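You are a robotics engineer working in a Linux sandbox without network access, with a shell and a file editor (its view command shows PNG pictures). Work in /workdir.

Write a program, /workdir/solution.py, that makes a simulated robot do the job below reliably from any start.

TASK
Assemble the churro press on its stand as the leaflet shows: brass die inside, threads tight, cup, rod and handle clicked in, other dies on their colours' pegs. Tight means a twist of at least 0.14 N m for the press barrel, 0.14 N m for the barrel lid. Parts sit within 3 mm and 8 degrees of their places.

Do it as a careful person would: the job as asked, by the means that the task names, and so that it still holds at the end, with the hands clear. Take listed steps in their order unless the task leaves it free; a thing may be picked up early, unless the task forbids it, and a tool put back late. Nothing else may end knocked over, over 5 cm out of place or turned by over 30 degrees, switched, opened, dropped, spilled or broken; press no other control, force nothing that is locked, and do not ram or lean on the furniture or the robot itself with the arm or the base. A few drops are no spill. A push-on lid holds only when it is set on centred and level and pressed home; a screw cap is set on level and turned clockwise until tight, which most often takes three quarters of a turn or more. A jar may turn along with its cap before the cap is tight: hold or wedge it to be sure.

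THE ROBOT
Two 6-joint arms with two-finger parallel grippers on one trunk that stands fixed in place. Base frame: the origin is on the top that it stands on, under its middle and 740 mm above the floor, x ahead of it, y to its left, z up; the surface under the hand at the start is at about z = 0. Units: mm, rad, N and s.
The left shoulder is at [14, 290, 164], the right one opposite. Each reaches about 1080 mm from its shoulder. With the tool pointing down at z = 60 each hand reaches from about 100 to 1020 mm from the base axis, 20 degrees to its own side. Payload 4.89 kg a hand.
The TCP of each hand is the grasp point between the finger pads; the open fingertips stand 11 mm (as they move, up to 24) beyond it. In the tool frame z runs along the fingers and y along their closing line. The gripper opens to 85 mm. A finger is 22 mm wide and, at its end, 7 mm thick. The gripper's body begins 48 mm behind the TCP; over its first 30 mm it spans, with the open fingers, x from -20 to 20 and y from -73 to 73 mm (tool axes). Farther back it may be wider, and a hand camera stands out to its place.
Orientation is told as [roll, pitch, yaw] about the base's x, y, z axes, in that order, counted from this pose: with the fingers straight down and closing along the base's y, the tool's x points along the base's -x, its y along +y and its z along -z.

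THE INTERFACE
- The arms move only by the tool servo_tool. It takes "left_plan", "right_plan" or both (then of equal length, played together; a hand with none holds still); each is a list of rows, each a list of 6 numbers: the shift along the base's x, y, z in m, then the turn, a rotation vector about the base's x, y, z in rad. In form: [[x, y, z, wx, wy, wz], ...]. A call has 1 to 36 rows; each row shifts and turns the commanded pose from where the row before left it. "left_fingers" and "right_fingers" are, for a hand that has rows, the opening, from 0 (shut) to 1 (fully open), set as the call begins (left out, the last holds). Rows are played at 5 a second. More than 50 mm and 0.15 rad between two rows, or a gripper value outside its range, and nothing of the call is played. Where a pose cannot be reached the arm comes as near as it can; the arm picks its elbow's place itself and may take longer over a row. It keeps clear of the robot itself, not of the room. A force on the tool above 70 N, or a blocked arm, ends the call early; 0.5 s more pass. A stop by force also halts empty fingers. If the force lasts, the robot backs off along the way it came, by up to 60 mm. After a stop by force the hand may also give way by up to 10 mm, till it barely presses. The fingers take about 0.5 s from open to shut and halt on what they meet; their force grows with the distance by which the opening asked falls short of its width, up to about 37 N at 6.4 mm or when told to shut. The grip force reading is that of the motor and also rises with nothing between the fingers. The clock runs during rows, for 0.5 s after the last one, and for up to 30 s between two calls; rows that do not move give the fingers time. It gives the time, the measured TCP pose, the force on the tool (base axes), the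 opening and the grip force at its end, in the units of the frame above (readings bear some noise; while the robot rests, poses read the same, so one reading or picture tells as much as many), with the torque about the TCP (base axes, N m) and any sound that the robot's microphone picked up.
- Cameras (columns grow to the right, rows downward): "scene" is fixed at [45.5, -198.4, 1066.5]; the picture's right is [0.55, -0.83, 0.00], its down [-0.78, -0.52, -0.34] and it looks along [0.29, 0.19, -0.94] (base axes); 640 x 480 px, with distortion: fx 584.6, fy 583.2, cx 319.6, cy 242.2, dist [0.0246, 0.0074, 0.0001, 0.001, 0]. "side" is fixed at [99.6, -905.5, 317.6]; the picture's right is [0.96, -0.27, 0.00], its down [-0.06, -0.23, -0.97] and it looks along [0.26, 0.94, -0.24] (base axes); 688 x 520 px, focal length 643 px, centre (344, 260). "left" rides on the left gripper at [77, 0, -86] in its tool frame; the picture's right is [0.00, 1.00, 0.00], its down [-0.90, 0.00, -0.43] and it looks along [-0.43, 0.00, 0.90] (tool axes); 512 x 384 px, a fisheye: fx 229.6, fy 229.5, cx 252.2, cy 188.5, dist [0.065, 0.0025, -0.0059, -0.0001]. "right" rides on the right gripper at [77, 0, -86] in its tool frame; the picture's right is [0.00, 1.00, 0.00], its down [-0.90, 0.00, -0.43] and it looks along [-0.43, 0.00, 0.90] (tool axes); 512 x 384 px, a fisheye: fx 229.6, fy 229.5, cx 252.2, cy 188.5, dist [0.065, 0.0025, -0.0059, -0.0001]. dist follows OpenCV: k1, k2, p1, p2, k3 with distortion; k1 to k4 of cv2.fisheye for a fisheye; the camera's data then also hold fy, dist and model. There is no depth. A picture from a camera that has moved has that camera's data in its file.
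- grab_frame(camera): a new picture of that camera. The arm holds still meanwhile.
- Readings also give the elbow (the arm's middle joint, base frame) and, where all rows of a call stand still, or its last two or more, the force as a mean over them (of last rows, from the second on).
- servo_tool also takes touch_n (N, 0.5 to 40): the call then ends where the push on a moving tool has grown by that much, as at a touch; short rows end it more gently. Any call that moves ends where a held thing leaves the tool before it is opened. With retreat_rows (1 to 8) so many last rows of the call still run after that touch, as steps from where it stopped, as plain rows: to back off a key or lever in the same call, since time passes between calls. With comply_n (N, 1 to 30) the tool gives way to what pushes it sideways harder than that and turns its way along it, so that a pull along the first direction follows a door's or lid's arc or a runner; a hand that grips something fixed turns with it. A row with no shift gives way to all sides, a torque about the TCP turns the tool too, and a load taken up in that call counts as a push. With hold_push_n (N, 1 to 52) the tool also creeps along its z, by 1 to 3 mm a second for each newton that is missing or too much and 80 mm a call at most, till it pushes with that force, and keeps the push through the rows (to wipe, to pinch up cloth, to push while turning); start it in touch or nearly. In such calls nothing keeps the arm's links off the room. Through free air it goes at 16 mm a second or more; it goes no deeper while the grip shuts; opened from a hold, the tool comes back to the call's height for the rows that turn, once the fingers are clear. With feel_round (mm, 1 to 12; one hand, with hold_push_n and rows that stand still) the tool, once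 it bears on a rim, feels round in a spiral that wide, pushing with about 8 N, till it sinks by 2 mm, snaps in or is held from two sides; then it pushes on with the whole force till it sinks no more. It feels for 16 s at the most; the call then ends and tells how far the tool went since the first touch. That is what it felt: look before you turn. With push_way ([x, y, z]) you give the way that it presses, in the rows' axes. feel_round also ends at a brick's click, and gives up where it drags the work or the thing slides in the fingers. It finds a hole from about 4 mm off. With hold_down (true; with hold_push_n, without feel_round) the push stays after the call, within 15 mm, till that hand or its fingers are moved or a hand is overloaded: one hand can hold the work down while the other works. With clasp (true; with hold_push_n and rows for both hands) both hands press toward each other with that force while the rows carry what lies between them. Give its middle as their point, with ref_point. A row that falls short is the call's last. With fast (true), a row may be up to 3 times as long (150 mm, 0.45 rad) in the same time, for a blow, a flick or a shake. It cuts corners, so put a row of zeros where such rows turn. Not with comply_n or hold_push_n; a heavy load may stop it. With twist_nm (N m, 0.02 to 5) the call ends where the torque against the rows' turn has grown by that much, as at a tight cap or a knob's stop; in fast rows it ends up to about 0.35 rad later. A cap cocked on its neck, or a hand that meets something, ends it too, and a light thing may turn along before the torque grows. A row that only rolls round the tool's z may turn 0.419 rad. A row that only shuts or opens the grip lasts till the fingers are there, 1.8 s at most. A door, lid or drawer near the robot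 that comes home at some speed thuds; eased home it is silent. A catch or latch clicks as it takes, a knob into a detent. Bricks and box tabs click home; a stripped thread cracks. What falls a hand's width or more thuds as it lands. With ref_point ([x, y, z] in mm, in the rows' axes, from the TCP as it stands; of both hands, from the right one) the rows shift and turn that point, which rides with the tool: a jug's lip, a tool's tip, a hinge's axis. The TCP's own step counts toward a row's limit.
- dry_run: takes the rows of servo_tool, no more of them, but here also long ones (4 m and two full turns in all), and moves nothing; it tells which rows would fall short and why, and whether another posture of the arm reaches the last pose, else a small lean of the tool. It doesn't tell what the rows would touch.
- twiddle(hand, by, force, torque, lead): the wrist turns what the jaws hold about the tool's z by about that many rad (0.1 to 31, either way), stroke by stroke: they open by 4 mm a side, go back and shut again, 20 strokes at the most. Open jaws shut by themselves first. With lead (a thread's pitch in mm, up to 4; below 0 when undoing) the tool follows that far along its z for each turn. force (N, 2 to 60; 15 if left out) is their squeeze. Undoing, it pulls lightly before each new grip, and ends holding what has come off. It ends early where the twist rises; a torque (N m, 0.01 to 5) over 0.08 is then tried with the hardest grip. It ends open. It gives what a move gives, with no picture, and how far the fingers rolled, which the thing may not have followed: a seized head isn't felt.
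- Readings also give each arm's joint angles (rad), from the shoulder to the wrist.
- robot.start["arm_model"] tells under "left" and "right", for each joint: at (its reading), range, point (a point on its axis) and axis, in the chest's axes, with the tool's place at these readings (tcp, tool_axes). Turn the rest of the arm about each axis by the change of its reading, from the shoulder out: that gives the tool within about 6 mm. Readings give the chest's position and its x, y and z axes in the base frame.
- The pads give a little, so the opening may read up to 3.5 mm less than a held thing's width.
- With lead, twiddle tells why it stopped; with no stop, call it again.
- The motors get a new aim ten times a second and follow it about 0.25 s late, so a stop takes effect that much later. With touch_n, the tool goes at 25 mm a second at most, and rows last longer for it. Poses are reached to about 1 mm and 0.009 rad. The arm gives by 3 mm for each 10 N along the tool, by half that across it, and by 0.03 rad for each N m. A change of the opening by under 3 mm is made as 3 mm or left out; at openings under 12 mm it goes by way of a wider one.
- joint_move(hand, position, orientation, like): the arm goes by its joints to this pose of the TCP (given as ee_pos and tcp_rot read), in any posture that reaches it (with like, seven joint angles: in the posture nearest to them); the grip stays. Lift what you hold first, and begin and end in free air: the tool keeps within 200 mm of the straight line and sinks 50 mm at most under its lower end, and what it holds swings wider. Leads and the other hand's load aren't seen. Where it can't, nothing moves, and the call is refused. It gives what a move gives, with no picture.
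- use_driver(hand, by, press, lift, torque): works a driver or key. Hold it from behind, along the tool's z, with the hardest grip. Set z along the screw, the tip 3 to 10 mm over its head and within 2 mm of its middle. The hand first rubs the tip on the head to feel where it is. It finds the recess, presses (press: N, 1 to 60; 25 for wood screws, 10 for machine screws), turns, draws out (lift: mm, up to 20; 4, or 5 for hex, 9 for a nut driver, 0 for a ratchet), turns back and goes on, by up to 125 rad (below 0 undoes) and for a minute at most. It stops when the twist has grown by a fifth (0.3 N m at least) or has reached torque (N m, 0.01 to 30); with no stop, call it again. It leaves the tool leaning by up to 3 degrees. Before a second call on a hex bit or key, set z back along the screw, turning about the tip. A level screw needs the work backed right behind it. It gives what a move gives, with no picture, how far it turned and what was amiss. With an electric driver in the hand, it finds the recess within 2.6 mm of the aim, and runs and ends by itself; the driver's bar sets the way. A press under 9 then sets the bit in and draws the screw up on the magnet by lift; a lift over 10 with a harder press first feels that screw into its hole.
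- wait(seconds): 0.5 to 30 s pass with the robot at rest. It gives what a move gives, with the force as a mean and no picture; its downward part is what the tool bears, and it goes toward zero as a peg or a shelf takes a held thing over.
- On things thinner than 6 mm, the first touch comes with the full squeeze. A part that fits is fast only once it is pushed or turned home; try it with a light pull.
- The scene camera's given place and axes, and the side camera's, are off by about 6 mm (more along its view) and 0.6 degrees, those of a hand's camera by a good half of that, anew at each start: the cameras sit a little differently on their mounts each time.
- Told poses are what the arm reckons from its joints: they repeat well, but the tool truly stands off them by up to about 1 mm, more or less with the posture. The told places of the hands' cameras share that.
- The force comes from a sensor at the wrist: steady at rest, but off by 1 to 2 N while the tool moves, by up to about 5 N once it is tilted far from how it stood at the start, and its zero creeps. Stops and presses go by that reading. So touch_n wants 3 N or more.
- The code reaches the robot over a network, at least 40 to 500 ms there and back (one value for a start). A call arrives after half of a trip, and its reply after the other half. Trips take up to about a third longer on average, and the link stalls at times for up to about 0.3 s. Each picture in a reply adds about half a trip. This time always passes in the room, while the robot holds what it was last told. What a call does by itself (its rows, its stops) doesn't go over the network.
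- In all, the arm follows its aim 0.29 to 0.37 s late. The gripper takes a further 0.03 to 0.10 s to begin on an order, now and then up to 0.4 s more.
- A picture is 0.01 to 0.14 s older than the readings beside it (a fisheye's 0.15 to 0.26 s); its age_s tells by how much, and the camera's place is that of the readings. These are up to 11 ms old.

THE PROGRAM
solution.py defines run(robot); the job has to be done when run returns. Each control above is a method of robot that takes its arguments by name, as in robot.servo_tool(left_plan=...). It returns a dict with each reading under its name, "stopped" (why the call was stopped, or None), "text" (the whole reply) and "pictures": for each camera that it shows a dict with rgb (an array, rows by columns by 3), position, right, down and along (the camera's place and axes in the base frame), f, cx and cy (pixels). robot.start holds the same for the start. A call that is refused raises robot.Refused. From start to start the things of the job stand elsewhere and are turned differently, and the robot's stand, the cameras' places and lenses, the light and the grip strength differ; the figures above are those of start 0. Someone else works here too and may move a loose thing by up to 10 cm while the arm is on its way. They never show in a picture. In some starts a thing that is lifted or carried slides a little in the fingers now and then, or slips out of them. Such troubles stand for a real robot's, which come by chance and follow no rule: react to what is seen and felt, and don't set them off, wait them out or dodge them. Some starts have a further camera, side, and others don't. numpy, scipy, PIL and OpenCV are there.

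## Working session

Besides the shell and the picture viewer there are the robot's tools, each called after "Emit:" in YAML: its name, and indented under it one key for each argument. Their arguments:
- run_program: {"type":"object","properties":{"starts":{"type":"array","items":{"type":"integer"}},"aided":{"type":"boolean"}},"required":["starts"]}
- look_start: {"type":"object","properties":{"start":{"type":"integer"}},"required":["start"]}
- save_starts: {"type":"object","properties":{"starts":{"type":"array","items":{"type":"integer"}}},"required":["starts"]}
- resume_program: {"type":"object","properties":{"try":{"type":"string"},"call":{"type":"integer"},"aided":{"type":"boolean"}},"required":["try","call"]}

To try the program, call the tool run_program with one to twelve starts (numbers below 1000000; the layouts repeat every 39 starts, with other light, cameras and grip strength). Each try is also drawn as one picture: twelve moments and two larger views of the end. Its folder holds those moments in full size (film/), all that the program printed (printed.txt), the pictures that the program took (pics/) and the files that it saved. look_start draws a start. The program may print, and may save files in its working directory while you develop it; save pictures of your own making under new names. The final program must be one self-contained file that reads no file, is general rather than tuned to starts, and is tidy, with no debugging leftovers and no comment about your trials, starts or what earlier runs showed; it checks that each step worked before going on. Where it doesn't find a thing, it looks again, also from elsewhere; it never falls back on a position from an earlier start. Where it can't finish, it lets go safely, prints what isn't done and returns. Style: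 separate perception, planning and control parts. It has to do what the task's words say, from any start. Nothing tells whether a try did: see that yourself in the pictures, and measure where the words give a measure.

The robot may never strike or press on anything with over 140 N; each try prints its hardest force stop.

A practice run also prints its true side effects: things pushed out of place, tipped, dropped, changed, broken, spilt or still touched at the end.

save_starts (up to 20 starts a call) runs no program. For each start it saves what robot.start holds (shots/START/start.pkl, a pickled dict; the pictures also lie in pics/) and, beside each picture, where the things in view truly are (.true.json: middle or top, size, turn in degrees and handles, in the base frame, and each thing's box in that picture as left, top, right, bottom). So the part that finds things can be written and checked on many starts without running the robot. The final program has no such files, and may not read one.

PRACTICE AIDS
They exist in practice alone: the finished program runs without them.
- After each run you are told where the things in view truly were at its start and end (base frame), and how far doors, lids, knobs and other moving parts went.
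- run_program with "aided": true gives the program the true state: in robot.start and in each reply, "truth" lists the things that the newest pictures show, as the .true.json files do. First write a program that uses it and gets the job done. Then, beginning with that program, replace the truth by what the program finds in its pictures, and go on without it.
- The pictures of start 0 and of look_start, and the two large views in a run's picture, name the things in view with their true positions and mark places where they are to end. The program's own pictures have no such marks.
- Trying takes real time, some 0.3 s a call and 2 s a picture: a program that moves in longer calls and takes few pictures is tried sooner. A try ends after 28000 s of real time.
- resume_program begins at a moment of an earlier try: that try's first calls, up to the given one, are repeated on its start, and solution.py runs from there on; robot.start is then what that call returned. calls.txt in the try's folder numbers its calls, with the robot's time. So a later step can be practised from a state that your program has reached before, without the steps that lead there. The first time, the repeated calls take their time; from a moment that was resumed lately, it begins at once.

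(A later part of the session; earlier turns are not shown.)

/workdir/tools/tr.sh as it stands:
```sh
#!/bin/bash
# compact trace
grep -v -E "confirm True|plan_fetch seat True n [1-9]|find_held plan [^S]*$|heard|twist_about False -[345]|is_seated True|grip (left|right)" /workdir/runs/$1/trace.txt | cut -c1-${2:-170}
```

Emit:
run_program:
  starts: [11,12,13,14,15,17,18,19,20,21]
  aided: true

```text
start 11: the program ran to its end; ended at 1192 s after 637 calls; force stops 0; side effects: none; picture: runs/025_start11/film.png
truly, at the start (base frame, mm): marble stand middle [265.0, -13.0, 19.0], turned 79.0 degrees; red churro die middle [154.0, 255.0, 7.0], turned 32.0 degrees; green churro die middle [378.0, 224.0, 15.0], turned 68.0 degrees; blue churro die middle [306.0, 340.0, 15.0], turned -152.0 degrees; black churro die middle [333.0, 410.0, 15.0], turned -66.0 degrees; brass churro die middle [461.0, 236.0, 15.0], turned -2.0 degrees; piston middle [535.0, -405.0, 17.0], turned -151.0 degrees; buffer ring middle [366.0, -411.0, 16.0], turned -151.0 degrees; nozzle cup middle [475.0, 355.0, 23.0], turned -90.0 degrees; press barrel middle [521.0, -125.0, 27.0], turned -132.0 degrees; piston rod middle [469.0, -395.0, 76.0], turned -98.0 degrees; barrel lid middle [416.0, -344.0, 17.0], turned 72.0 degrees; cross handle middle [290.0, -206.0, 19.0], turned 44.0 degrees; churro press leaflet middle [670.0, 20.0, 133.0], turned -90.0 degrees; churro press board middle [386.0, -307.0, 10.0], turned -98.0 degrees
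truly, at the end (base frame, mm): marble stand middle [264.0, -13.0, 19.0], turned 79.0 degrees; red churro die middle [216.0, -77.0, 26.0], turned 6.0 degrees; green churro die middle [284.0, -91.0, 26.0], turned 3.0 degrees; blue churro die middle [244.0, 64.0, 26.0], turned 77.0 degrees; black churro die middle [312.0, 51.0, 26.0], turned -138.0 degrees; brass churro die middle [265.0, -12.0, 50.0], turned -45.0 degrees; piston middle [264.0, -13.0, 70.0], turned -82.0 degrees; buffer ring middle [265.0, -12.0, 164.0], turned -79.0 degrees; nozzle cup middle [264.0, -13.0, 34.0], turned 167.0 degrees; press barrel middle [264.0, -13.0, 94.0], turned 88.0 degrees; piston rod middle [264.0, -13.0, 139.0], turned -41.0 degrees; barrel lid middle [264.0, -13.0, 148.0], turned 121.0 degrees; cross handle middle [264.0, -13.0, 207.0], turned 79.0 degrees; churro press board middle [375.0, 335.0, 4.0], turned -90.0 degrees; churro press board middle [386.0, -307.0, 10.0], turned -98.0 degrees; yellow t-shirt middle [668.0, 423.0, 36.0], its own corners (two of the hem, then the upper outer ends) [[589.0, 416.0, 5.0], [661.0, 427.0, 5.0], [720.0, 326.0, 5.0], [611.0, 498.0, 5.0]], the middle of its top edge [752.0, 403.0, 9.0], 20% lying open
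green die: the left arm was stopped: stopped in row 3 (left hand): the held thing left the tool; the commanded pose is now the measured one
The churro press is assembled.

start 12: the program ran to its end; ended at 1036 s after 620 calls; force stops 0; side effects: none; picture: runs/025_start12/film.png
truly, at the start (base frame, mm): marble stand middle [284.0, 126.0, 19.0], turned -16.0 degrees; red churro die middle [253.0, 320.0, 15.0], turned 83.0 degrees; green churro die middle [325.0, 315.0, 15.0], turned -90.0 degrees; blue churro die middle [234.0, 442.0, 15.0], turned 67.0 degrees; black churro die middle [325.0, 395.0, 15.0], turned -90.0 degrees; brass churro die middle [401.0, 287.0, 15.0], turned 118.0 degrees; piston middle [353.0, -376.0, 21.0], turned -105.0 degrees; buffer ring middle [480.0, -343.0, 8.0], turned 107.0 degrees; nozzle cup middle [425.0, 405.0, 23.0], turned -90.0 degrees; press barrel middle [412.0, -237.0, 35.0], turned 62.0 degrees; piston rod middle [412.0, -347.0, 76.0], turned -92.0 degrees; barrel lid middle [299.0, -287.0, 17.0], turned 166.0 degrees; cross handle middle [251.0, -157.0, 19.0], turned 86.0 degrees; churro press leaflet middle [602.0, -28.0, 133.0], turned -95.0 degrees; churro press board middle [320.0, -269.0, 10.0], turned -92.0 degrees; yellow t-shirt middle [608.0, 485.0, 36.0], its own corners (two of the hem, then the upper outer ends) [[529.0, 480.0, 5.0], [601.0, 489.0, 5.0], [657.0, 386.0, 5.0], [553.0, 561.0, 5.0]], the middle of its top edge [691.0, 463.0, 9.0], 20% lying open
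truly, at the end (base frame, mm): marble stand middle [284.0, 125.0, 19.0], turned -17.0 degrees; red churro die middle [225.0, 179.0, 26.0], turned -53.0 degrees; green churro die middle [204.0, 113.0, 26.0], turned -136.0 degrees; blue churro die middle [363.0, 138.0, 26.0], turned 125.0 degrees; black churro die middle [343.0, 72.0, 26.0], turned -136.0 degrees; brass churro die middle [283.0, 125.0, 50.0], turned 85.0 degrees; piston middle [284.0, 126.0, 70.0], turned -30.0 degrees; buffer ring middle [284.0, 125.0, 164.0], turned 165.0 degrees; nozzle cup middle [284.0, 125.0, 34.0], turned -109.0 degrees; press barrel middle [284.0, 125.0, 94.0], turned -94.0 degrees; piston rod middle [284.0, 126.0, 139.0], turned -32.0 degrees; barrel lid middle [284.0, 125.0, 148.0], turned -137.0 degrees; cross handle middle [284.0, 126.0, 207.0], turned 164.0 degrees; yellow t-shirt middle [608.0, 485.0, 36.0], its own corners (two of the hem, then the upper outer ends) [[529.0, 480.0, 5.0], [601.0, 489.0, 5.0], [657.0, 386.0, 5.0], [553.0, 561.0, 5.0]], the middle of its top edge [691.0, 463.0, 9.0], 20% lying open; washing basin middle [605.0, 475.0, 30.0], turned -90.0 degrees; churro press board middle [325.0, 385.0, 4.0], turned -90.0 degrees
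The churro press is assembled.

start 13: the program ran to its end; ended at 1151 s after 617 calls; force stops 0; side effects: none; picture: runs/025_start13/film.png
truly, at the start (base frame, mm): marble stand middle [218.0, -75.0, 19.0], turned -20.0 degrees; red churro die middle [128.0, 246.0, 7.0], turned -4.0 degrees; green churro die middle [286.0, 273.0, 15.0], turned -1.0 degrees; blue churro die middle [211.0, 363.0, 15.0], turned -11.0 degrees; black churro die middle [282.0, 385.0, 15.0], turned -107.0 degrees; brass churro die middle [401.0, 234.0, 15.0], turned 1.0 degrees; piston middle [480.0, -379.0, 18.0], turned 152.0 degrees; buffer ring middle [293.0, -395.0, 16.0], turned -36.0 degrees; nozzle cup middle [426.0, 352.0, 23.0], turned -90.0 degrees; press barrel middle [448.0, -231.0, 33.0], turned -35.0 degrees; piston rod middle [420.0, -390.0, 76.0], turned -90.0 degrees; barrel lid middle [297.0, -318.0, 17.0], turned -27.0 degrees; cross handle middle [207.0, -249.0, 19.0], turned 111.0 degrees; churro press leaflet middle [627.0, 38.0, 133.0], turned -88.0 degrees; yellow t-shirt middle [619.0, 423.0, 36.0], its own corners (two of the hem, then the upper outer ends) [[540.0, 417.0, 5.0], [611.0, 427.0, 5.0], [669.0, 325.0, 5.0], [563.0, 499.0, 5.0]], the middle of its top edge [702.0, 402.0, 9.0], 20% lying open; washing basin middle [616.0, 414.0, 30.0], turned -89.0 degrees
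truly, at the end (base frame, mm): marble stand middle [218.0, -75.0, 19.0], turned -20.0 degrees; red churro die middle [163.0, -18.0, 26.0], turned 171.0 degrees; green churro die middle [138.0, -83.0, 26.0], turned -37.0 degrees; blue churro die middle [296.0, -68.0, 26.0], turned 72.0 degrees; black churro die middle [274.0, -133.0, 26.0], turned 173.0 degrees; brass churro die middle [217.0, -75.0, 50.0], turned -51.0 degrees; piston middle [217.0, -75.0, 70.0], turned -157.0 degrees; buffer ring middle [218.0, -75.0, 164.0], turned 46.0 degrees; nozzle cup middle [218.0, -75.0, 34.0], turned 158.0 degrees; press barrel middle [218.0, -75.0, 94.0], turned 82.0 degrees; piston rod middle [217.0, -75.0, 139.0], turned -38.0 degrees; barrel lid middle [218.0, -75.0, 148.0], turned 28.0 degrees; cross handle middle [217.0, -75.0, 207.0], turned 159.0 degrees; yellow t-shirt middle [619.0, 423.0, 36.0], its own corners (two of the hem, then the upper outer ends) [[540.0, 417.0, 5.0], [611.0, 427.0, 5.0], [669.0, 325.0, 5.0], [563.0, 499.0, 5.0]], the middle of its top edge [702.0, 402.0, 9.0], 20% lying open; washing basin middle [616.0, 414.0, 30.0], turned -89.0 degrees; churro press board middle [326.0, 331.0, 4.0], turned -90.0 degrees
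The churro press is assembled.

start 14: the program ran to its end; ended at 1151 s after 640 calls; force stops 0; side effects: none; picture: runs/025_start14/film.png
truly, at the start (base frame, mm): marble stand middle [229.0, -78.0, 19.0], turned -10.0 degrees; red churro die middle [79.0, 184.0, 7.0], turned -46.0 degrees; green churro die middle [359.0, 200.0, 15.0], turned 38.0 degrees; blue churro die middle [279.0, 364.0, 15.0], turned -129.0 degrees; black churro die middle [325.0, 295.0, 15.0], turned -90.0 degrees; brass churro die middle [276.0, 163.0, 14.0], turned 77.0 degrees; piston middle [303.0, -326.0, 21.0], turned 134.0 degrees; buffer ring middle [276.0, -459.0, 16.0], turned 171.0 degrees; nozzle cup middle [425.0, 305.0, 23.0], turned -90.0 degrees; press barrel middle [464.0, -258.0, 33.0], turned 94.0 degrees; piston rod middle [408.0, -445.0, 76.0], turned -92.0 degrees; barrel lid middle [297.0, -234.0, 14.0], turned 94.0 degrees; cross handle middle [222.0, -398.0, 19.0], turned 94.0 degrees; churro press leaflet middle [624.0, -43.0, 133.0], turned -89.0 degrees; churro press board middle [316.0, -366.0, 10.0], turned -92.0 degrees; yellow t-shirt middle [617.0, 375.0, 36.0], its own corners (two of the hem, then the upper outer ends) [[538.0, 373.0, 5.0], [610.0, 380.0, 5.0], [663.0, 276.0, 5.0], [565.0, 454.0, 5.0]], the middle of its top edge [700.0, 351.0, 9.0], 20% lying open
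truly, at the end (base frame, mm): marble stand middle [229.0, -79.0, 19.0], turned -10.0 degrees; red churro die middle [164.0, -31.0, 26.0], turned 49.0 degrees; green churro die middle [152.0, -99.0, 26.0], turned -2.0 degrees; blue churro die middle [306.0, -59.0, 26.0], turned -19.0 degrees; black churro die middle [293.0, -125.0, 26.0], turned -145.0 degrees; brass churro die middle [229.0, -78.0, 50.0], turned 66.0 degrees; piston middle [229.0, -79.0, 70.0], turned -173.0 degrees; buffer ring middle [229.0, -79.0, 164.0], turned -91.0 degrees; nozzle cup middle [229.0, -79.0, 34.0], turned 168.0 degrees; press barrel middle [229.0, -79.0, 94.0], turned -52.0 degrees; piston rod middle [229.0, -79.0, 139.0], turned -26.0 degrees; barrel lid middle [229.0, -79.0, 148.0], turned 120.0 degrees; cross handle middle [229.0, -79.0, 207.0], turned -10.0 degrees; yellow t-shirt middle [617.0, 375.0, 36.0], its own corners (two of the hem, then the upper outer ends) [[538.0, 373.0, 5.0], [610.0, 380.0, 5.0], [663.0, 276.0, 5.0], [565.0, 454.0, 5.0]], the middle of its top edge [700.0, 351.0, 9.0], 20% lying open; churro press board middle [316.0, -366.0, 10.0], turned -92.0 degrees; washing basin middle [614.0, 366.0, 30.0], turned -92.0 degrees
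barrel lid: it has moved
The churro press is assembled.

start 15: the program ran to its end; ended at 1247 s after 643 calls; force stops 0; side effects: none; picture: runs/025_start15/film.png
truly, at the start (base frame, mm): marble stand middle [312.0, 91.0, 19.0], turned 10.0 degrees; red churro die middle [187.0, 300.0, 15.0], turned 50.0 degrees; green churro die middle [328.0, 259.0, 13.0], turned 33.0 degrees; blue churro die middle [213.0, 382.0, 15.0], turned -84.0 degrees; black churro die middle [269.0, 437.0, 15.0], turned 158.0 degrees; brass churro die middle [394.0, 264.0, 13.0], turned -2.0 degrees; piston middle [470.0, -376.0, 18.0], turned -175.0 degrees; buffer ring middle [292.0, -288.0, 16.0], turned -113.0 degrees; nozzle cup middle [411.0, 412.0, 23.0], turned -84.0 degrees; press barrel middle [481.0, -236.0, 32.0], turned 65.0 degrees; piston rod middle [411.0, -366.0, 76.0], turned -95.0 degrees; barrel lid middle [328.0, -178.0, 17.0], turned -49.0 degrees; cross handle middle [223.0, -240.0, 19.0], turned 92.0 degrees; churro press leaflet middle [590.0, 96.0, 133.0], turned -88.0 degrees; churro press board middle [324.0, -282.0, 10.0], turned -95.0 degrees
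truly, at the end (base frame, mm): marble stand middle [311.0, 92.0, 19.0], turned 10.0 degrees; red churro die middle [234.0, 113.0, 26.0], turned -75.0 degrees; green churro die middle [247.0, 45.0, 26.0], turned 172.0 degrees; blue churro die middle [376.0, 138.0, 26.0], turned -174.0 degrees; black churro die middle [388.0, 70.0, 26.0], turned 93.0 degrees; brass churro die middle [311.0, 92.0, 50.0], turned -20.0 degrees; piston middle [311.0, 92.0, 70.0], turned -124.0 degrees; buffer ring middle [311.0, 91.0, 164.0], turned -58.0 degrees; nozzle cup middle [311.0, 92.0, 34.0], turned -172.0 degrees; press barrel middle [311.0, 92.0, 94.0], turned -120.0 degrees; piston rod middle [311.0, 92.0, 139.0], turned -36.0 degrees; barrel lid middle [311.0, 92.0, 148.0], turned -20.0 degrees; cross handle middle [311.0, 92.0, 207.0], turned -170.0 degrees; yellow t-shirt middle [608.0, 484.0, 36.0], its own corners (two of the hem, then the upper outer ends) [[529.0, 479.0, 5.0], [601.0, 489.0, 5.0], [657.0, 386.0, 5.0], [553.0, 561.0, 5.0]], the middle of its top edge [692.0, 462.0, 9.0], 20% lying open; washing basin middle [605.0, 475.0, 30.0], turned -90.0 degrees; churro press board middle [314.0, 382.0, 4.0], turned -84.0 degrees
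blue die: the left arm was stopped: stopped in row 3 (left hand): the held thing left the tool; the commanded pose is now the measured one
The churro press is assembled.

start 17: the program ran to its end; ended at 1123 s after 602 calls; force stops 0; side effects: none; picture: runs/025_start17/film.png
truly, at the start (base frame, mm): marble stand middle [286.0, 67.0, 19.0], turned 134.0 degrees; red churro die middle [97.0, 295.0, 7.0], turned 179.0 degrees; green churro die middle [399.0, 280.0, 15.0], turned -100.0 degrees; blue churro die middle [212.0, 400.0, 15.0], turned -180.0 degrees; black churro die middle [249.0, 464.0, 15.0], turned 126.0 degrees; brass churro die middle [465.0, 292.0, 15.0], turned 174.0 degrees; piston middle [451.0, -388.0, 17.0], turned 126.0 degrees; buffer ring middle [374.0, -244.0, 16.0], turned 172.0 degrees; nozzle cup middle [425.0, 405.0, 23.0], turned -90.0 degrees; press barrel middle [404.0, -123.0, 32.0], turned 58.0 degrees; piston rod middle [395.0, -334.0, 76.0], turned -90.0 degrees; barrel lid middle [327.0, -362.0, 17.0], turned 49.0 degrees; cross handle middle [44.0, -169.0, 11.0], turned 42.0 degrees; churro press leaflet middle [608.0, 31.0, 133.0], turned -84.0 degrees; churro press board middle [300.0, -259.0, 10.0], turned -90.0 degrees
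truly, at the end (base frame, mm): marble stand middle [286.0, 66.0, 19.0], turned 134.0 degrees; red churro die middle [312.0, -8.0, 26.0], turned 179.0 degrees; green churro die middle [362.0, 39.0, 26.0], turned -146.0 degrees; blue churro die middle [212.0, 93.0, 26.0], turned -1.0 degrees; black churro die middle [261.0, 143.0, 26.0], turned 171.0 degrees; brass churro die middle [287.0, 66.0, 50.0], turned 127.0 degrees; piston middle [286.0, 66.0, 70.0], turned -168.0 degrees; buffer ring middle [287.0, 67.0, 164.0], turned -144.0 degrees; nozzle cup middle [287.0, 66.0, 34.0], turned -137.0 degrees; press barrel middle [287.0, 66.0, 94.0], turned -10.0 degrees; piston rod middle [286.0, 66.0, 139.0], turned -31.0 degrees; barrel lid middle [287.0, 66.0, 148.0], turned 123.0 degrees; cross handle middle [286.0, 66.0, 207.0], turned -45.0 degrees; yellow t-shirt middle [617.0, 494.0, 36.0], its own corners (two of the hem, then the upper outer ends) [[538.0, 492.0, 5.0], [610.0, 499.0, 5.0], [662.0, 393.0, 5.0], [565.0, 573.0, 5.0]], the middle of its top edge [700.0, 469.0, 9.0], 21% lying open; churro press board middle [325.0, 385.0, 4.0], turned -90.0 degrees; washing basin middle [614.0, 485.0, 30.0], turned -92.0 degrees
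The churro press is assembled.

start 18: the program ran to its end; ended at 3010 s after 1656 calls; force stops 14, the hardest at 105 N; side effects: none; picture: runs/025_start18/film.png
truly, at the start (base frame, mm): marble stand middle [337.0, 148.0, 19.0], turned 7.0 degrees; red churro die middle [201.0, 325.0, 7.0], turned -17.0 degrees; green churro die middle [349.0, 547.0, 15.0], turned -100.0 degrees; blue churro die middle [311.0, 476.0, 15.0], turned -140.0 degrees; black churro die middle [380.0, 456.0, 15.0], turned -90.0 degrees; brass churro die middle [465.0, 373.0, 15.0], turned -100.0 degrees; piston middle [391.0, -341.0, 21.0], turned 76.0 degrees; buffer ring middle [350.0, -252.0, 16.0], turned -138.0 degrees; nozzle cup middle [481.0, 465.0, 23.0], turned -90.0 degrees; press barrel middle [488.0, -85.0, 27.0], turned 171.0 degrees; piston rod middle [466.0, -302.0, 76.0], turned -90.0 degrees; barrel lid middle [342.0, -114.0, 17.0], turned -157.0 degrees; cross handle middle [227.0, -147.0, 19.0], turned -163.0 degrees; churro press board middle [371.0, -227.0, 10.0], turned -90.0 degrees; churro press leaflet middle [677.0, 126.0, 133.0], turned -91.0 degrees
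truly, at the end (base frame, mm): marble stand middle [336.0, 150.0, 19.0], turned 6.0 degrees; red churro die middle [317.0, 525.0, 15.0], turned 116.0 degrees; green churro die middle [322.0, 443.0, 15.0], turned 171.0 degrees; blue churro die middle [405.0, 191.0, 26.0], turned -60.0 degrees; black churro die middle [411.0, 123.0, 26.0], turned -160.0 degrees; brass churro die middle [256.0, 138.0, 45.0], turned -53.0 degrees; piston middle [216.0, 144.0, 39.0], turned -16.0 degrees; buffer ring middle [350.0, -252.0, 16.0], turned -138.0 degrees; nozzle cup middle [301.0, 130.0, 50.0], turned 21.0 degrees; press barrel middle [242.0, 143.0, 45.0], turned 85.0 degrees; piston rod middle [333.0, 56.0, 19.0], turned 0.0 degrees; barrel lid middle [343.0, -114.0, 17.0], turned -157.0 degrees; cross handle middle [227.0, -147.0, 19.0], turned -163.0 degrees; churro press board middle [372.0, 453.0, 4.0], turned -92.0 degrees; yellow t-shirt middle [661.0, 536.0, 36.0], its own corners (two of the hem, then the upper outer ends) [[582.0, 531.0, 5.0], [653.0, 540.0, 5.0], [710.0, 437.0, 5.0], [606.0, 613.0, 5.0]], the middle of its top edge [744.0, 514.0, 9.0], 20% lying open; washing basin middle [657.0, 526.0, 30.0], turned -90.0 degrees
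w the measured one
green die: the left arm was stopped: stopped in row 3 (left hand): the force on the tool passed its limit at 72 N (the readings are from after the stop); the commanded pose is now the measured one
green die: it does not go onto its seat
green die: it does not go onto its seat
green die: it does not go onto its seat
green die: the stand is not where it was
green die: servo_tool was refused: row 2 steps farther than a row can; nothing moved
green die: servo_tool was refused: row 2 steps farther than a row can; nothing moved
red die: the left arm was stopped: stopped in row 2 (left hand): the force on the tool passed its limit at 89 N (the readings are from after the stop); the commanded pose is now the measured one
red die: the left arm was stopped: stopped in row 2 (left hand): the force on the tool passed its limit at 99 N (the readings are from after the stop); the commanded pose is now the measured one
red die: the left arm was stopped: stopped in row 2 (left hand): the force on the tool passed its limit at 97 N (the readings are from after the stop); the commanded pose is now the measured one
red die: the left arm was stopped: stopped in row 2 (left hand): the force on the tool passed its limit at 105 N (the readings are from after the stop); the commanded pose is now the measured one
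red die: the left arm was stopped: stopped in row 2 (left hand): the force on the tool passed its limit at 104 N (the readings are from after the stop); the commanded pose is now the measured one
red die: the left arm was stopped: stopped in row 2 (left hand): the force on the tool passed its limit at 94 N (the readings are from after the stop); the commanded pose is now the measured one
red die: the left arm was stopped: stopped in row 2 (left hand): the force on the tool passed its limit at 94 N (the readings are from after the stop); the commanded pose is now the measured one
red die: the left arm was stopped: stopped in row 2 (left hand): the force on the tool passed its limit at 94 N (the readings are from after the stop); the commanded pose is now the measured one
red die: the left arm was stopped: stopped in row 2 (left hand): the force on the tool passed its limit at 88 N (the readings are from after the stop); the commanded pose is now the measured one
red die: it does not go onto its seat
red die: the stand is not where it was
red die: the stand is not where it was
Not done: piston rod, barrel lid, buffer ring, cross handle, green die, red die

start 19: the program ran to its end; ended at 1185 s after 716 calls; force stops 0; side effects: none; picture: runs/025_start19/film.png
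truly, at the start (base frame, mm): marble stand middle [291.0, 15.0, 19.0], turned -9.0 degrees; red churro die middle [146.0, 187.0, 7.0], turned 29.0 degrees; green churro die middle [331.0, 238.0, 15.0], turned 102.0 degrees; blue churro die middle [282.0, 350.0, 15.0], turned 116.0 degrees; black churro die middle [369.0, 309.0, 15.0], turned -88.0 degrees; brass churro die middle [439.0, 219.0, 15.0], turned 175.0 degrees; piston middle [381.0, -346.0, 21.0], turned -3.0 degrees; buffer ring middle [370.0, -407.0, 16.0], turned -55.0 degrees; nozzle cup middle [468.0, 322.0, 23.0], turned -88.0 degrees; press barrel middle [516.0, -161.0, 27.0], turned -103.0 degrees; piston rod middle [498.0, -437.0, 76.0], turned -78.0 degrees; barrel lid middle [437.0, -493.0, 17.0], turned 145.0 degrees; cross handle middle [292.0, -404.0, 19.0], turned -78.0 degrees; churro press leaflet middle [676.0, -15.0, 133.0], turned -92.0 degrees; churro press board middle [389.0, -383.0, 10.0], turned -78.0 degrees; churro press board middle [369.0, 299.0, 4.0], turned -88.0 degrees
truly, at the end (base frame, mm): marble stand middle [290.0, 16.0, 19.0], turned -9.0 degrees; red churro die middle [225.0, 62.0, 26.0], turned -64.0 degrees; green churro die middle [214.0, -5.0, 26.0], turned 77.0 degrees; blue churro die middle [366.0, 38.0, 26.0], turned -118.0 degrees; black churro die middle [356.0, -30.0, 26.0], turned -142.0 degrees; brass churro die middle [290.0, 15.0, 50.0], turned 133.0 degrees; piston middle [290.0, 15.0, 70.0], turned 59.0 degrees; buffer ring middle [290.0, 16.0, 164.0], turned 26.0 degrees; nozzle cup middle [290.0, 16.0, 34.0], turned -101.0 degrees; press barrel middle [290.0, 16.0, 94.0], turned -94.0 degrees; piston rod middle [290.0, 15.0, 139.0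], turned -7.0 degrees; barrel lid middle [290.0, 16.0, 148.0], turned -134.0 degrees; cross handle middle [290.0, 15.0, 207.0], turned -10.0 degrees; churro press board middle [390.0, -383.0, 10.0], turned -78.0 degrees; yellow t-shirt middle [658.0, 385.0, 36.0], its own corners (two of the hem, then the upper outer ends) [[579.0, 380.0, 5.0], [651.0, 389.0, 5.0], [707.0, 286.0, 5.0], [603.0, 461.0, 5.0]], the middle of its top edge [742.0, 363.0, 9.0], 20% lying open; churro press board middle [369.0, 299.0, 4.0], turned -88.0 degrees
cross handle: the right arm was stopped: stopped in row 1 (right hand): the held thing left the tool; the commanded pose is now the measured one
red die: the left arm was stopped: stopped in row 4 (left hand): the held thing left the tool; the commanded pose is now the measured one
The churro press is assembled.

start 20: the program ran to its end; ended at 1174 s after 601 calls; force stops 0; side effects: none; picture: runs/025_start20/film.png
truly, at the start (base frame, mm): marble stand middle [268.0, -13.0, 19.0], turned -55.0 degrees; red churro die middle [280.0, 236.0, 15.0], turned 71.0 degrees; green churro die middle [400.0, 255.0, 15.0], turned -122.0 degrees; blue churro die middle [275.0, 345.0, 15.0], turned -90.0 degrees; black churro die middle [340.0, 401.0, 15.0], turned -176.0 degrees; brass churro die middle [475.0, 265.0, 15.0], turned -90.0 degrees; piston middle [354.0, -360.0, 21.0], turned -102.0 degrees; buffer ring middle [382.0, -430.0, 16.0], turned 115.0 degrees; nozzle cup middle [475.0, 355.0, 23.0], turned -90.0 degrees; press barrel middle [530.0, -266.0, 33.0], turned -33.0 degrees; piston rod middle [474.0, -408.0, 76.0], turned -93.0 degrees; barrel lid middle [390.0, -290.0, 17.0], turned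 -9.0 degrees; cross handle middle [282.0, -324.0, 19.0], turned -93.0 degrees; churro press leaflet middle [648.0, 41.0, 133.0], turned -88.0 degrees; churro press board middle [382.0, -329.0, 10.0], turned -93.0 degrees; yellow t-shirt middle [658.0, 435.0, 36.0], its own corners (two of the hem, then the upper outer ends) [[579.0, 430.0, 5.0], [651.0, 439.0, 5.0], [707.0, 336.0, 5.0], [603.0, 511.0, 5.0]], the middle of its top edge [742.0, 413.0, 9.0], 20% lying open
truly, at the end (base frame, mm): marble stand middle [268.0, -13.0, 19.0], turned -55.0 degrees; red churro die middle [255.0, 66.0, 26.0], turned -41.0 degrees; green churro die middle [198.0, 26.0, 26.0], turned -101.0 degrees; blue churro die middle [337.0, -52.0, 26.0], turned -115.0 degrees; black churro die middle [281.0, -92.0, 26.0], turned 114.0 degrees; brass churro die middle [269.0, -14.0, 50.0], turned -131.0 degrees; piston middle [269.0, -14.0, 70.0], turned -36.0 degrees; buffer ring middle [268.0, -13.0, 164.0], turned 178.0 degrees; nozzle cup middle [268.0, -13.0, 34.0], turned -147.0 degrees; press barrel middle [268.0, -13.0, 94.0], turned -27.0 degrees; piston rod middle [269.0, -14.0, 139.0], turned -25.0 degrees; barrel lid middle [268.0, -13.0, 148.0], turned 42.0 degrees; cross handle middle [269.0, -14.0, 207.0], turned -55.0 degrees; churro press board middle [375.0, 335.0, 4.0], turned -90.0 degrees; churro press board middle [382.0, -329.0, 10.0], turned -93.0 degrees; yellow t-shirt middle [658.0, 435.0, 36.0], its own corners (two of the hem, then the upper outer ends) [[579.0, 430.0, 5.0], [651.0, 439.0, 5.0], [707.0, 336.0, 5.0], [603.0, 511.0, 5.0]], the middle of its top edge [742.0, 413.0, 9.0], 20% lying open
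The churro press is assembled.

start 21: the program ran to its end; ended at 1140 s after 658 calls; force stops 0; side effects: none; picture: runs/025_start21/film.png
truly, at the start (base frame, mm): marble stand middle [246.0, 35.0, 19.0], turned 133.0 degrees; red churro die middle [225.0, 259.0, 15.0], turned -88.0 degrees; green churro die middle [301.0, 237.0, 15.0], turned -12.0 degrees; blue churro die middle [281.0, 323.0, 15.0], turned 124.0 degrees; black churro die middle [278.0, 413.0, 15.0], turned 92.0 degrees; brass churro die middle [366.0, 231.0, 15.0], turned -57.0 degrees; piston middle [484.0, -352.0, 19.0], turned -64.0 degrees; buffer ring middle [310.0, -417.0, 16.0], turned -99.0 degrees; nozzle cup middle [421.0, 357.0, 23.0], turned -88.0 degrees; press barrel middle [419.0, -191.0, 33.0], turned 95.0 degrees; piston rod middle [426.0, -385.0, 76.0], turned -90.0 degrees; barrel lid middle [326.0, -203.0, 17.0], turned 107.0 degrees; cross handle middle [238.0, -370.0, 19.0], turned -128.0 degrees; churro press leaflet middle [595.0, 30.0, 133.0], turned -89.0 degrees; churro press board middle [331.0, -310.0, 10.0], turned -90.0 degrees
truly, at the end (base frame, mm): marble stand middle [245.0, 35.0, 19.0], turned 133.0 degrees; red churro die middle [269.0, -40.0, 26.0], turned -119.0 degrees; green churro die middle [319.0, 6.0, 26.0], turned -42.0 degrees; blue churro die middle [171.0, 65.0, 26.0], turned -31.0 degrees; black churro die middle [222.0, 111.0, 26.0], turned 149.0 degrees; brass churro die middle [245.0, 35.0, 50.0], turned -90.0 degrees; piston middle [245.0, 35.0, 70.0], turned -6.0 degrees; buffer ring middle [245.0, 35.0, 164.0], turned -21.0 degrees; nozzle cup middle [246.0, 35.0, 34.0], turned -138.0 degrees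; press barrel middle [246.0, 35.0, 94.0], turned -67.0 degrees; piston rod middle [245.0, 35.0, 139.0], turned -15.0 degrees; barrel lid middle [246.0, 35.0, 148.0], turned 150.0 degrees; cross handle middle [245.0, 35.0, 207.0], turned -48.0 degrees; yellow t-shirt middle [608.0, 435.0, 36.0], its own corners (two of the hem, then the upper outer ends) [[529.0, 430.0, 5.0], [601.0, 439.0, 5.0], [657.0, 336.0, 5.0], [553.0, 511.0, 5.0]], the middle of its top edge [692.0, 413.0, 9.0], 20% lying open; washing basin middle [605.0, 425.0, 30.0], turned -90.0 degrees; churro press board middle [322.0, 333.0, 4.0], turned -88.0 degrees
truly, parts that move: brown carton back wall turns from 90 (shut) to 0 (open) degrees: 178 at the start, 178 to 178 on the way, 178 at the end
press barrel: the right arm was stopped: stopped in row 4 (right hand): the held thing left the tool; the commanded pose is now the measured one
The churro press is assembled.
```

```bash
cd /workdir; tools/tr.sh 025_start18 200 | awk '/===== piston$|===== piston /{f=1} f' | head -120
```

```text
 226    410 ===== piston cpu 73
 238    427 locate piston 0.68 at [ 391. -341.    8.] d[-0. -0.  0.] tilt 0.0/0 
 253    452 check_press d[-0.7 -0.5] yaw -0.2 
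 255    455 hover True lean 0 true off [ 0. -1. 99.] tilt 0 
 257    458 touch True right F[-0.2  1.  -0.8] tw 0.00 w 18.0 foot 146.0 
 260    466 nestle [335.7 148.3] right F[0.4 2.5 6. ] tw 0.00 w 18.0 foot 124.6 
 263    475 MOVED marble stand [337.0, 148.0, 19.0] [336.0, 148.0, 24.0]
 263    475 MOVED brass churro die [336.0, 149.0, 50.0] [335.0, 148.0, 55.0]
 263    475 MOVED nozzle cup [336.0, 148.0, 34.0] [336.0, 148.0, 39.0]
 263    475 MOVED press barrel [336.0, 148.0, 94.0] [336.0, 148.0, 100.0]
 264    477 MOVED marble stand [336.0, 148.0, 24.0] [335.0, 149.0, 72.0]
 264    477 MOVED brass churro die [335.0, 148.0, 55.0] [335.0, 150.0, 103.0]
 264    477 MOVED nozzle cup [336.0, 148.0, 39.0] [335.0, 149.0, 87.0]
 264    477 MOVED press barrel [336.0, 148.0, 100.0] [336.0, 150.0, 148.0]
 264    477 ===== piston rod cpu 77
 265    479 MOVED marble stand [335.0, 149.0, 72.0] [340.0, 146.0, 19.0]
 265    479 MOVED brass churro die [335.0, 150.0, 103.0] [267.0, 136.0, 45.0]
 265    479 MOVED piston [336.0, 149.0, 193.0] [230.0, 132.0, 38.0]
 265    479 MOVED nozzle cup [335.0, 149.0, 87.0] [311.0, 142.0, 50.0]
 265    479 MOVED press barrel [336.0, 150.0, 148.0] [251.0, 134.0, 45.0]
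 271    489 locate piston rod 0.52 at [ 466. -303.    8.] d[-0.5 -0.8 -0.5] tilt 0.0/0 
 287    515 find_held plan d[-0.2  0.4 14.9] tilt 0.4/1 SLID [ 3.6  0.  10.6] rot 1.6 fit d[ 1.  -2.8  4.3] tilt 1.9/1 
 287    515 check_press d[-0.2  0.2] yaw 0.3 
 290    518 check_press d[0.9 0.3] yaw 0.4 
 292    520 hover True lean 1 true off [ 0.   2.  80.5] tilt 2 
 295    531 touch False right F[-0.8  0.5  0.3] tw 0.01 w 11.6 foot 67.6 
 303    541 push_home 0 right F[-0.5  0.4  0.4] tw 0.01 w 11.6 foot 57.7 
 312    556 check_press d[ 0.6 -0.2] yaw 0.5 
 321    569 push_home 0 left F[0.3 0.2 0.5] tw -0.01 w 0.0 
 322    571 press False piston rod true off [  -4.   -73.  -114.5] tilt 107 
 322    571 !! piston rod: it does not click in
 326    574 check_press d[ 0.6 -0.2] yaw 0.5 
 336    588 push_home 0 left F[-0.5 -0.3  0.1] tw 0.00 w 0.0 
 337    590 press False piston rod true off [  -4.   -73.  -114.5] tilt 107 
 337    590 !! piston rod: it does not click in
 344    599 missed ['piston rod'] 
 344    599 inspect False 0.25 d[97.3 85.3  0.4] tilt 90.9/107 [7s]
 351    616 locate piston rod 0.30 at [444.  92.  23.] d[99.5 86.3 -2.1] tilt 90.9/107 [13s]
 351    616 plan_fetch seat False n 12 left w 12 lean 3/90 tcp [-23.    0.   67.4] [19s]
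 355    645 confirm False left d[99.5 86.3 -2.1] tilt 90.9/107 
 355    645 !! piston rod: it has moved
 363    655 inspect False 0.28 d[ 35.3 138.4  -1.8] tilt 92.3/107 [5s]
 371    671 inspect False 0.22 d[-38.1  95.4   2.6] tilt 92.4/107 [8s]
 381    692 inspect False 0.22 d[ 23.7 136.5   0.4] tilt 87.8/107 [7s]
 391    712 missed ['piston rod'] 
 391    712 inspect False 0.23 d[-43.3  94.2   1.2] tilt 92.2/107 [7s]
 400    730 locate piston rod 0.28 at [221. 157.  27.] d[-48.1  92.5   3.6] tilt 89.7/107 [33s]
 400    730 plan_fetch seat False n 4 right w 12 lean 18/75 tcp [-21.9   5.9  63.4] [34s]
 400    730    route <genexpr> care 1.0 0.5s [[270, 185, 136], [270, 185, 226], [460, 7, 183], [460, -16, 55]]
 407    774 confirm False right d[-48.1  92.5   3.6] tilt 89.7/107 
 407    774 !! piston rod: it has moved
 419    792 inspect False 0.30 d[ 19.4 136.6  -0.2] tilt 90.9/107 [7s]
 429    812 doubt piston rod 
 429    812 inspect False  [7s]
 457    846 search lid 0.78 1.3/-0.5/t0 | blue 0.73 0.5/0.0/t0 | handle 0.71 0.0/0.0/t0 | red 0.69 0.1/0.0/t0 | green 0.66 0.3/0.0/t0 | black 0.60 0.7/0.0/t0 | ring 0.62 0.7/0.0/t0 [27s]
 465    884 inspect False 0.30 d[-46.3 127.3  -1.9] tilt 93.1/107 [6s]
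 474    901 inspect False 0.27 d[91.9 85.5  1.6] tilt 90.9/107 [6s]
 482    916 missed ['piston rod'] 
 482    916 inspect False 0.27 d[48.6 20.7  0.6] tilt 87.3/107 [6s]
 492    937 missed ['piston rod'] 
 492    937 doubt piston rod 
 492    937 inspect False  [7s]
 523    977 search lid 0.74 1.9/-0.5/t0 | blue 0.71 0.4/0.0/t0 | handle 0.67 0.5/0.0/t0 | red 0.70 0.2/0.0/t0 | green 0.62 0.4/0.0/t0 | black 0.61 0.8/0.0/t0 | ring 0.63 0.8/0.0/t0 | rod 0.32 442.8/-1
 531   1013 inspect False 0.35 d[298.6 302.9 -12.8] tilt 92.6/107 [5s]
 531   1013 !! piston rod: it is not to be seen
 537   1026 locate piston rod 0.27 at [552. 389.   8.] d[283.7 314.9 -15.1] tilt 89.5/107 [4s]
 537   1026 plan_fetch seat True n 0 [13s]
 537   1026 doubt piston rod 
 537   1026 !! piston rod: there is no way to grip it
 565   1070 search lid 0.78 1.2/-0.5/t0 | blue 0.75 0.3/0.0/t0 | handle 0.72 0.3/0.0/t0 | red 0.68 0.4/0.0/t0 | green 0.66 0.5/0.0/t0 | black 0.60 0.6/0.0/t0 | ring 0.62 0.5/0.0/t0 [23s]
 573   1104 inspect False 0.28 d[-46.8 126.3  -2.2] tilt 91.8/107 [6s]
 581   1120 inspect False 0.42 d[92.3 76.   2.2] tilt 96.5/107 [7s]
 589   1138 missed ['piston rod'] 
 589   1138 inspect False 0.27 d[44.3 19.4 -0.5] tilt 88.8/107 [7s]
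 599   1159 missed ['piston rod'] 
 599   1159 inspect False 0.24 d[-45.3 125.4   1.9] tilt 92.6/107 [8s]
 609   1179 missed ['piston rod'] 
 609   1179 inspect False 0.30 d[93.4 82.2  0.7] tilt 92.5/107 [7s]
 617   1195 missed ['piston rod'] 
 617   1195 inspect False 0.24 d[ 34.6 138.   -1.9] tilt 88.7/107 [6s]
 625   1212 doubt piston rod 
 625   1212 inspect False  [7s]
 625   1212 !! piston rod: it is not to be seen
 653   1246 search lid 0.79 1.1/-0.5/t0 | blue 0.73 0.6/0.0/t0 | handle 0.71 0.2/0.0/t0 | red 0.69 0.2/0.0/t0 | green 0.67 0.4/0.0/t0 | black 0.60 0.7/0.0/t0 | ring 0.62 0.7/0.0/t0 | rod 0.40 445.4/-1
 661   1275 inspect False 0.32 d[290.4 301.3 -16.6] tilt 91.4/107 [4s]
 667   1287 inspect False 0.31 d[222.  386.4 -18.3] tilt 90.2/107 [4s]
 673   1299 locate piston rod 0.29 at [559. 524.   9.] d[223.  383.6 -14.9] tilt 90.1/107 [32s]
 673   1299 plan_fetch seat True n 0 [15s]
 673   1299 doubt piston rod 
 673   1299 !! piston rod: there is no way to grip it
 701   1347 search lid 0.78 1.2/-0.5/t0 | blue 0.74 0.3/0.0/t0 | handle 0.71 0.2/0.0/t0 | red 0.69 0.2/0.0/t0 | green 0.68 0.3/0.0/t0 | black 0.59 0.6/0.0/t0 | ring 0.62 0.9/0.0/t0 | rod 0.36 483.7/-1
 709   1380 inspect False 0.29 d[182.6 410.3 -10.3] tilt 90.5/107 [4s]
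 718   1396 missed ['piston rod'] 
 718   1396 inspect False 0.22 d[120.6 266.9 -11.1] tilt 89.8/107 [4s]
 724   1407 missed ['piston rod'] 
 724   1407 doubt piston rod 
 724   1407 inspect False  [4s]
 755   1445 search lid 0.75 1.3/-0.5/t0 | blue 0.70 0.2/0.0/t0 | handle 0.65 1.4/0.0/t0 | red 0.69 0.1/0.0/t0 | green 0.61 0.4/0.0/t0 | black 0.61 0.8/0.0/t0 | ring 0.61 0.4/0.0/t0 | rod 0.31 563.7/-1
 762   1475 missed ['piston rod'] 
 762   1475 inspect False 0.22 d[ 523.8 -260.4  -18. ] tilt 88.9/107 [3s]
 768   1488 inspect False 0.28 d[ 478.7 -279.5  -20.2] tilt 90.0/107 [3s]
 774   1502 missed ['piston rod'] 
 774   1502 inspect False 0.29 d[ 562.9 -196.9  -14.9] tilt 91.2/107 
 780   1515 missed ['piston rod'] 
 780   1515 doubt piston rod 
 780   1515 inspect False  
 780   1515 !! piston rod: it is not to be seen
 809   1547 search lid 0.78 1.4/-0.5/t0 | blue 0.75 0.4/0.0/t0 | handle 0.71 0.3/0.0/t0 | red 0.70 0.3/0.0/t0 | green 0.68 0.2/0.0/t0 | black 0.60 0.6/0.0/t0 | ring 0.62 0.8/0.0/t0 | rod 0.37 474.7/-1
 817   1574 inspect False 0.28 d[182.3 416.5  -8.9] tilt 89.5/107 [3s]
 826   1589 missed ['piston rod'] 
 826   1589 inspect False 0.24 d[120.2 268.3  -9.9] tilt 93.5/107 [4s]
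 832   1601 missed ['piston rod'] 
 832   1601 doubt piston rod 
 832   1601 inspect False  [5s]
 863   1639 search lid 0.75 1.5/-0.5/t0 | blue 0.70 0.6/0.0/t0 | handle 0.67 0.4/0.0/t0 | red 0.70 0.4/0.0/t0 | green 0.64 0.4/0.0/t0 | black 0.63 0.9/0.0/t0 | ring 0.61 0.6/0.0/t0 [18s]
 871   1669 inspect False 0.28 d[-45.9 127.1  -2.8] tilt 89.7/107 [5s]
 879   1684 inspect False 0.39 d[91.8 81.1  1.6] tilt 92.0/107 [6s]
 887   1699 missed ['piston rod'] 
 887   1699 inspect False 0.24 d[48.5 20.6 -0.2] tilt 92.6/107 [6s]
 897   1720 missed ['piston rod'] 
```

View /workdir/runs/025_start18/film.png

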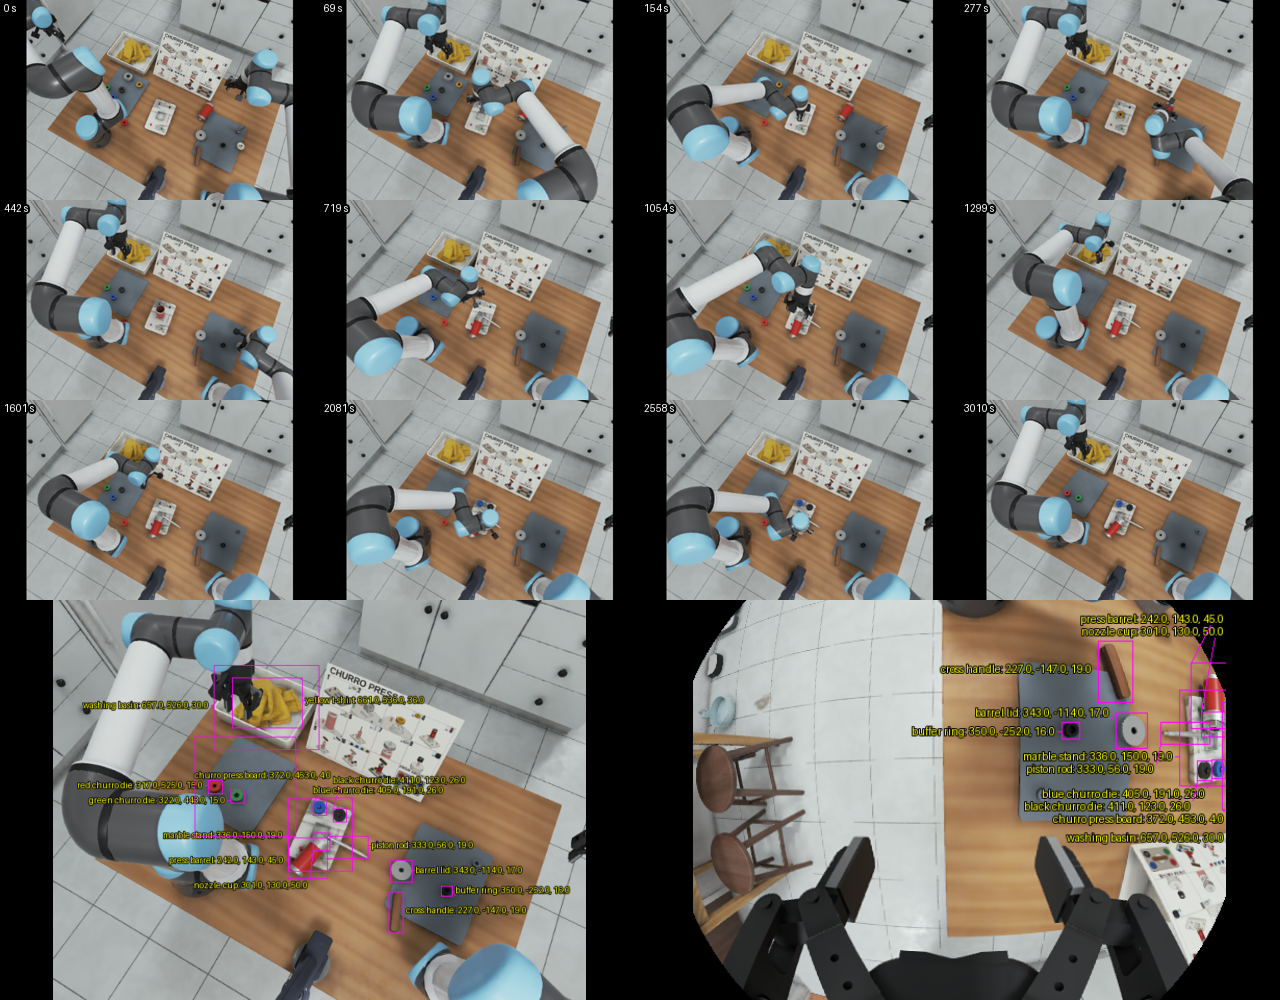

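```bash
cd /workdir; awk '$1>=255 && $1<=266' runs/025_start18/rows.txt | cut -c1-260; grep -h -A3 "===== piston cpu" runs/02[25]*/trace.txt >/dev/null; for r in runs/022* runs/025*; do awk '/===== piston cpu/{f=1} /===== piston rod/{f=0} f' $r/trace.txt | grep -E "touch|nestle|hop|!!" | sed "s|^|${r#runs/} |" | cut -c1-130; done
```

```text
255 455.0 r 2  [336.7, 146.9, 196.1] [-0.002, -0.002, -0.667] F [0.7, 0.2, 0.5] T [-0.04, 0.08, 0.02] w 18.0   
256 456.1 r 2  [336.6, 146.9, 196.1] [-0.002, -0.002, -0.667] F [0.7, -0.1, 0.5] T [0.01, 0.08, 0.02] w 18.0   
257 458.1 r 10 {'touch_n': 4.0} [336.2, 147.5, 185.9] [-0.002, 0.0, -0.667] F [0.5, 0.9, -0.3] T [0.13, 0.09, 0.02] w 18.0 stopped in row 7 (right hand): the force on the tool changed by as much as was asked; the   
258 460.8 r 10 {'hold_push_n': 6, 'push_way': [0, 0, -1], 'comply_n': 1} [336.2, 148.1, 173.9] [-0.009, -0.017, -0.667] F [0.1, -0.1, 0.6] T [0.04, 0.02, 0.02] w 18.0   
259 463.5 r 10 {'hold_push_n': 6, 'push_way': [0, 0, -1], 'comply_n': 1} [335.8, 148.6, 164.5] [-0.012, -0.025, -0.667] F [-0.2, -1.4, 7.1] T [-0.06, 0.08, 0.02] w 18.0   
260 466.2 r 10 {'hold_push_n': 6, 'push_way': [0, 0, -1], 'comply_n': 1} [335.7, 148.3, 164.5] [-0.011, -0.025, -0.667] F [1.1, 2.4, 6.5] T [-0.02, 0.09, 0.02] w 18.0   
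261 467.5 r 3  [335.8, 148.5, 164.5] [-0.012, -0.025, -0.667] F [0.7, -0.1, 2.8] T [0.04, 0.05, 0.03] w 18.0   
262 473.6 r 3 {'right_fingers': 0.32941176470588235} [335.8, 148.6, 164.7] [-0.009, -0.024, -0.669] F [0.3, -0.5, 3.5] T [0.08, 0.02, -0.05] w 25.6   
263 474.9 r 3  [335.5, 148.0, 170.3] [-0.012, -0.024, -0.667] F [0.5, 0.5, -17.6] T [-0.08, 0.05, 0.0] w 25.6   
264 476.6 r 5  [335.2, 149.8, 218.4] [-0.012, -0.024, -0.667] F [0.7, 0.2, -17.2] T [-0.03, 0.07, 0.0] w 25.6   
265 478.9 r 3 {'right_fingers': 1.0} [335.3, 150.1, 218.2] [-0.009, -0.023, -0.667] F [0.4, 0.3, -0.5] T [-0.05, 0.04, 0.01] w 85.2  pop 
022_start16  282    489 touch False right F[ 0.2 -0.3  0. ] tw 0.00 w 18.7 foot 135.9 
022_start2  243    447 touch False right F[-0.1  0.2 -0.1] tw 0.00 w 18.9 foot 135.8 
022_start25  250    421 touch False right F[0.2 0.3 0.2] tw 0.01 w 18.8 foot 136.2 
022_start3  307    521 touch False right F[-0.4  0.3  0.2] tw 0.01 w 17.9 foot 135.4 
022_start6  253    444 touch False right F[ 0.1 -0.8  0. ] tw 0.00 w 18.4 foot 136.4 
022_start7  264    440 touch False right F[0.3 0.4 0.3] tw 0.01 w 18.8 foot 136.0 
022_start8  249    414 touch False right F[-0.1  0.   0. ] tw 0.02 w 18.7 foot 135.6 
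022_start9  276    490 touch False right F[-0.2  0.1  0.6] tw 0.01 w 18.7 foot 135.5 
025_start11  243    478 touch False right F[ 0.3  0.  -0.5] tw -0.01 w 18.8 foot 135.7 
025_start12  249    426 touch False right F[0.1 0.  0.1] tw 0.01 w 18.9 foot 136.3 
025_start13  254    483 touch False right F[-0.2 -0.2 -0.1] tw 0.00 w 18.7 foot 136.4 
025_start14  251    460 touch False right F[0.1 0.2 0.6] tw 0.00 w 18.8 foot 136.1 
025_start15  250    504 touch False right F[-0.1  0.2  0.4] tw -0.01 w 18.9 foot 136.7 
025_start17  248    478 touch False right F[ 0.2 -0.3  0.1] tw 0.00 w 18.4 foot 136.0 
025_start18  257    458 touch True right F[-0.2  1.  -0.8] tw 0.00 w 18.0 foot 146.0 
025_start18  260    466 nestle [335.7 148.3] right F[0.4 2.5 6. ] tw 0.00 w 18.0 foot 124.6 
025_start19  260    441 touch False right F[ 0.2  0.3 -0.3] tw 0.04 w 18.7 foot 136.0 
025_start20  245    487 touch False right F[-0.1 -0.2  0.2] tw 0.00 w 18.1 foot 136.0 
025_start21  301    542 touch False right F[-0.4  0.4 -0.1] tw 0.00 w 18.9 foot 136.5 
```

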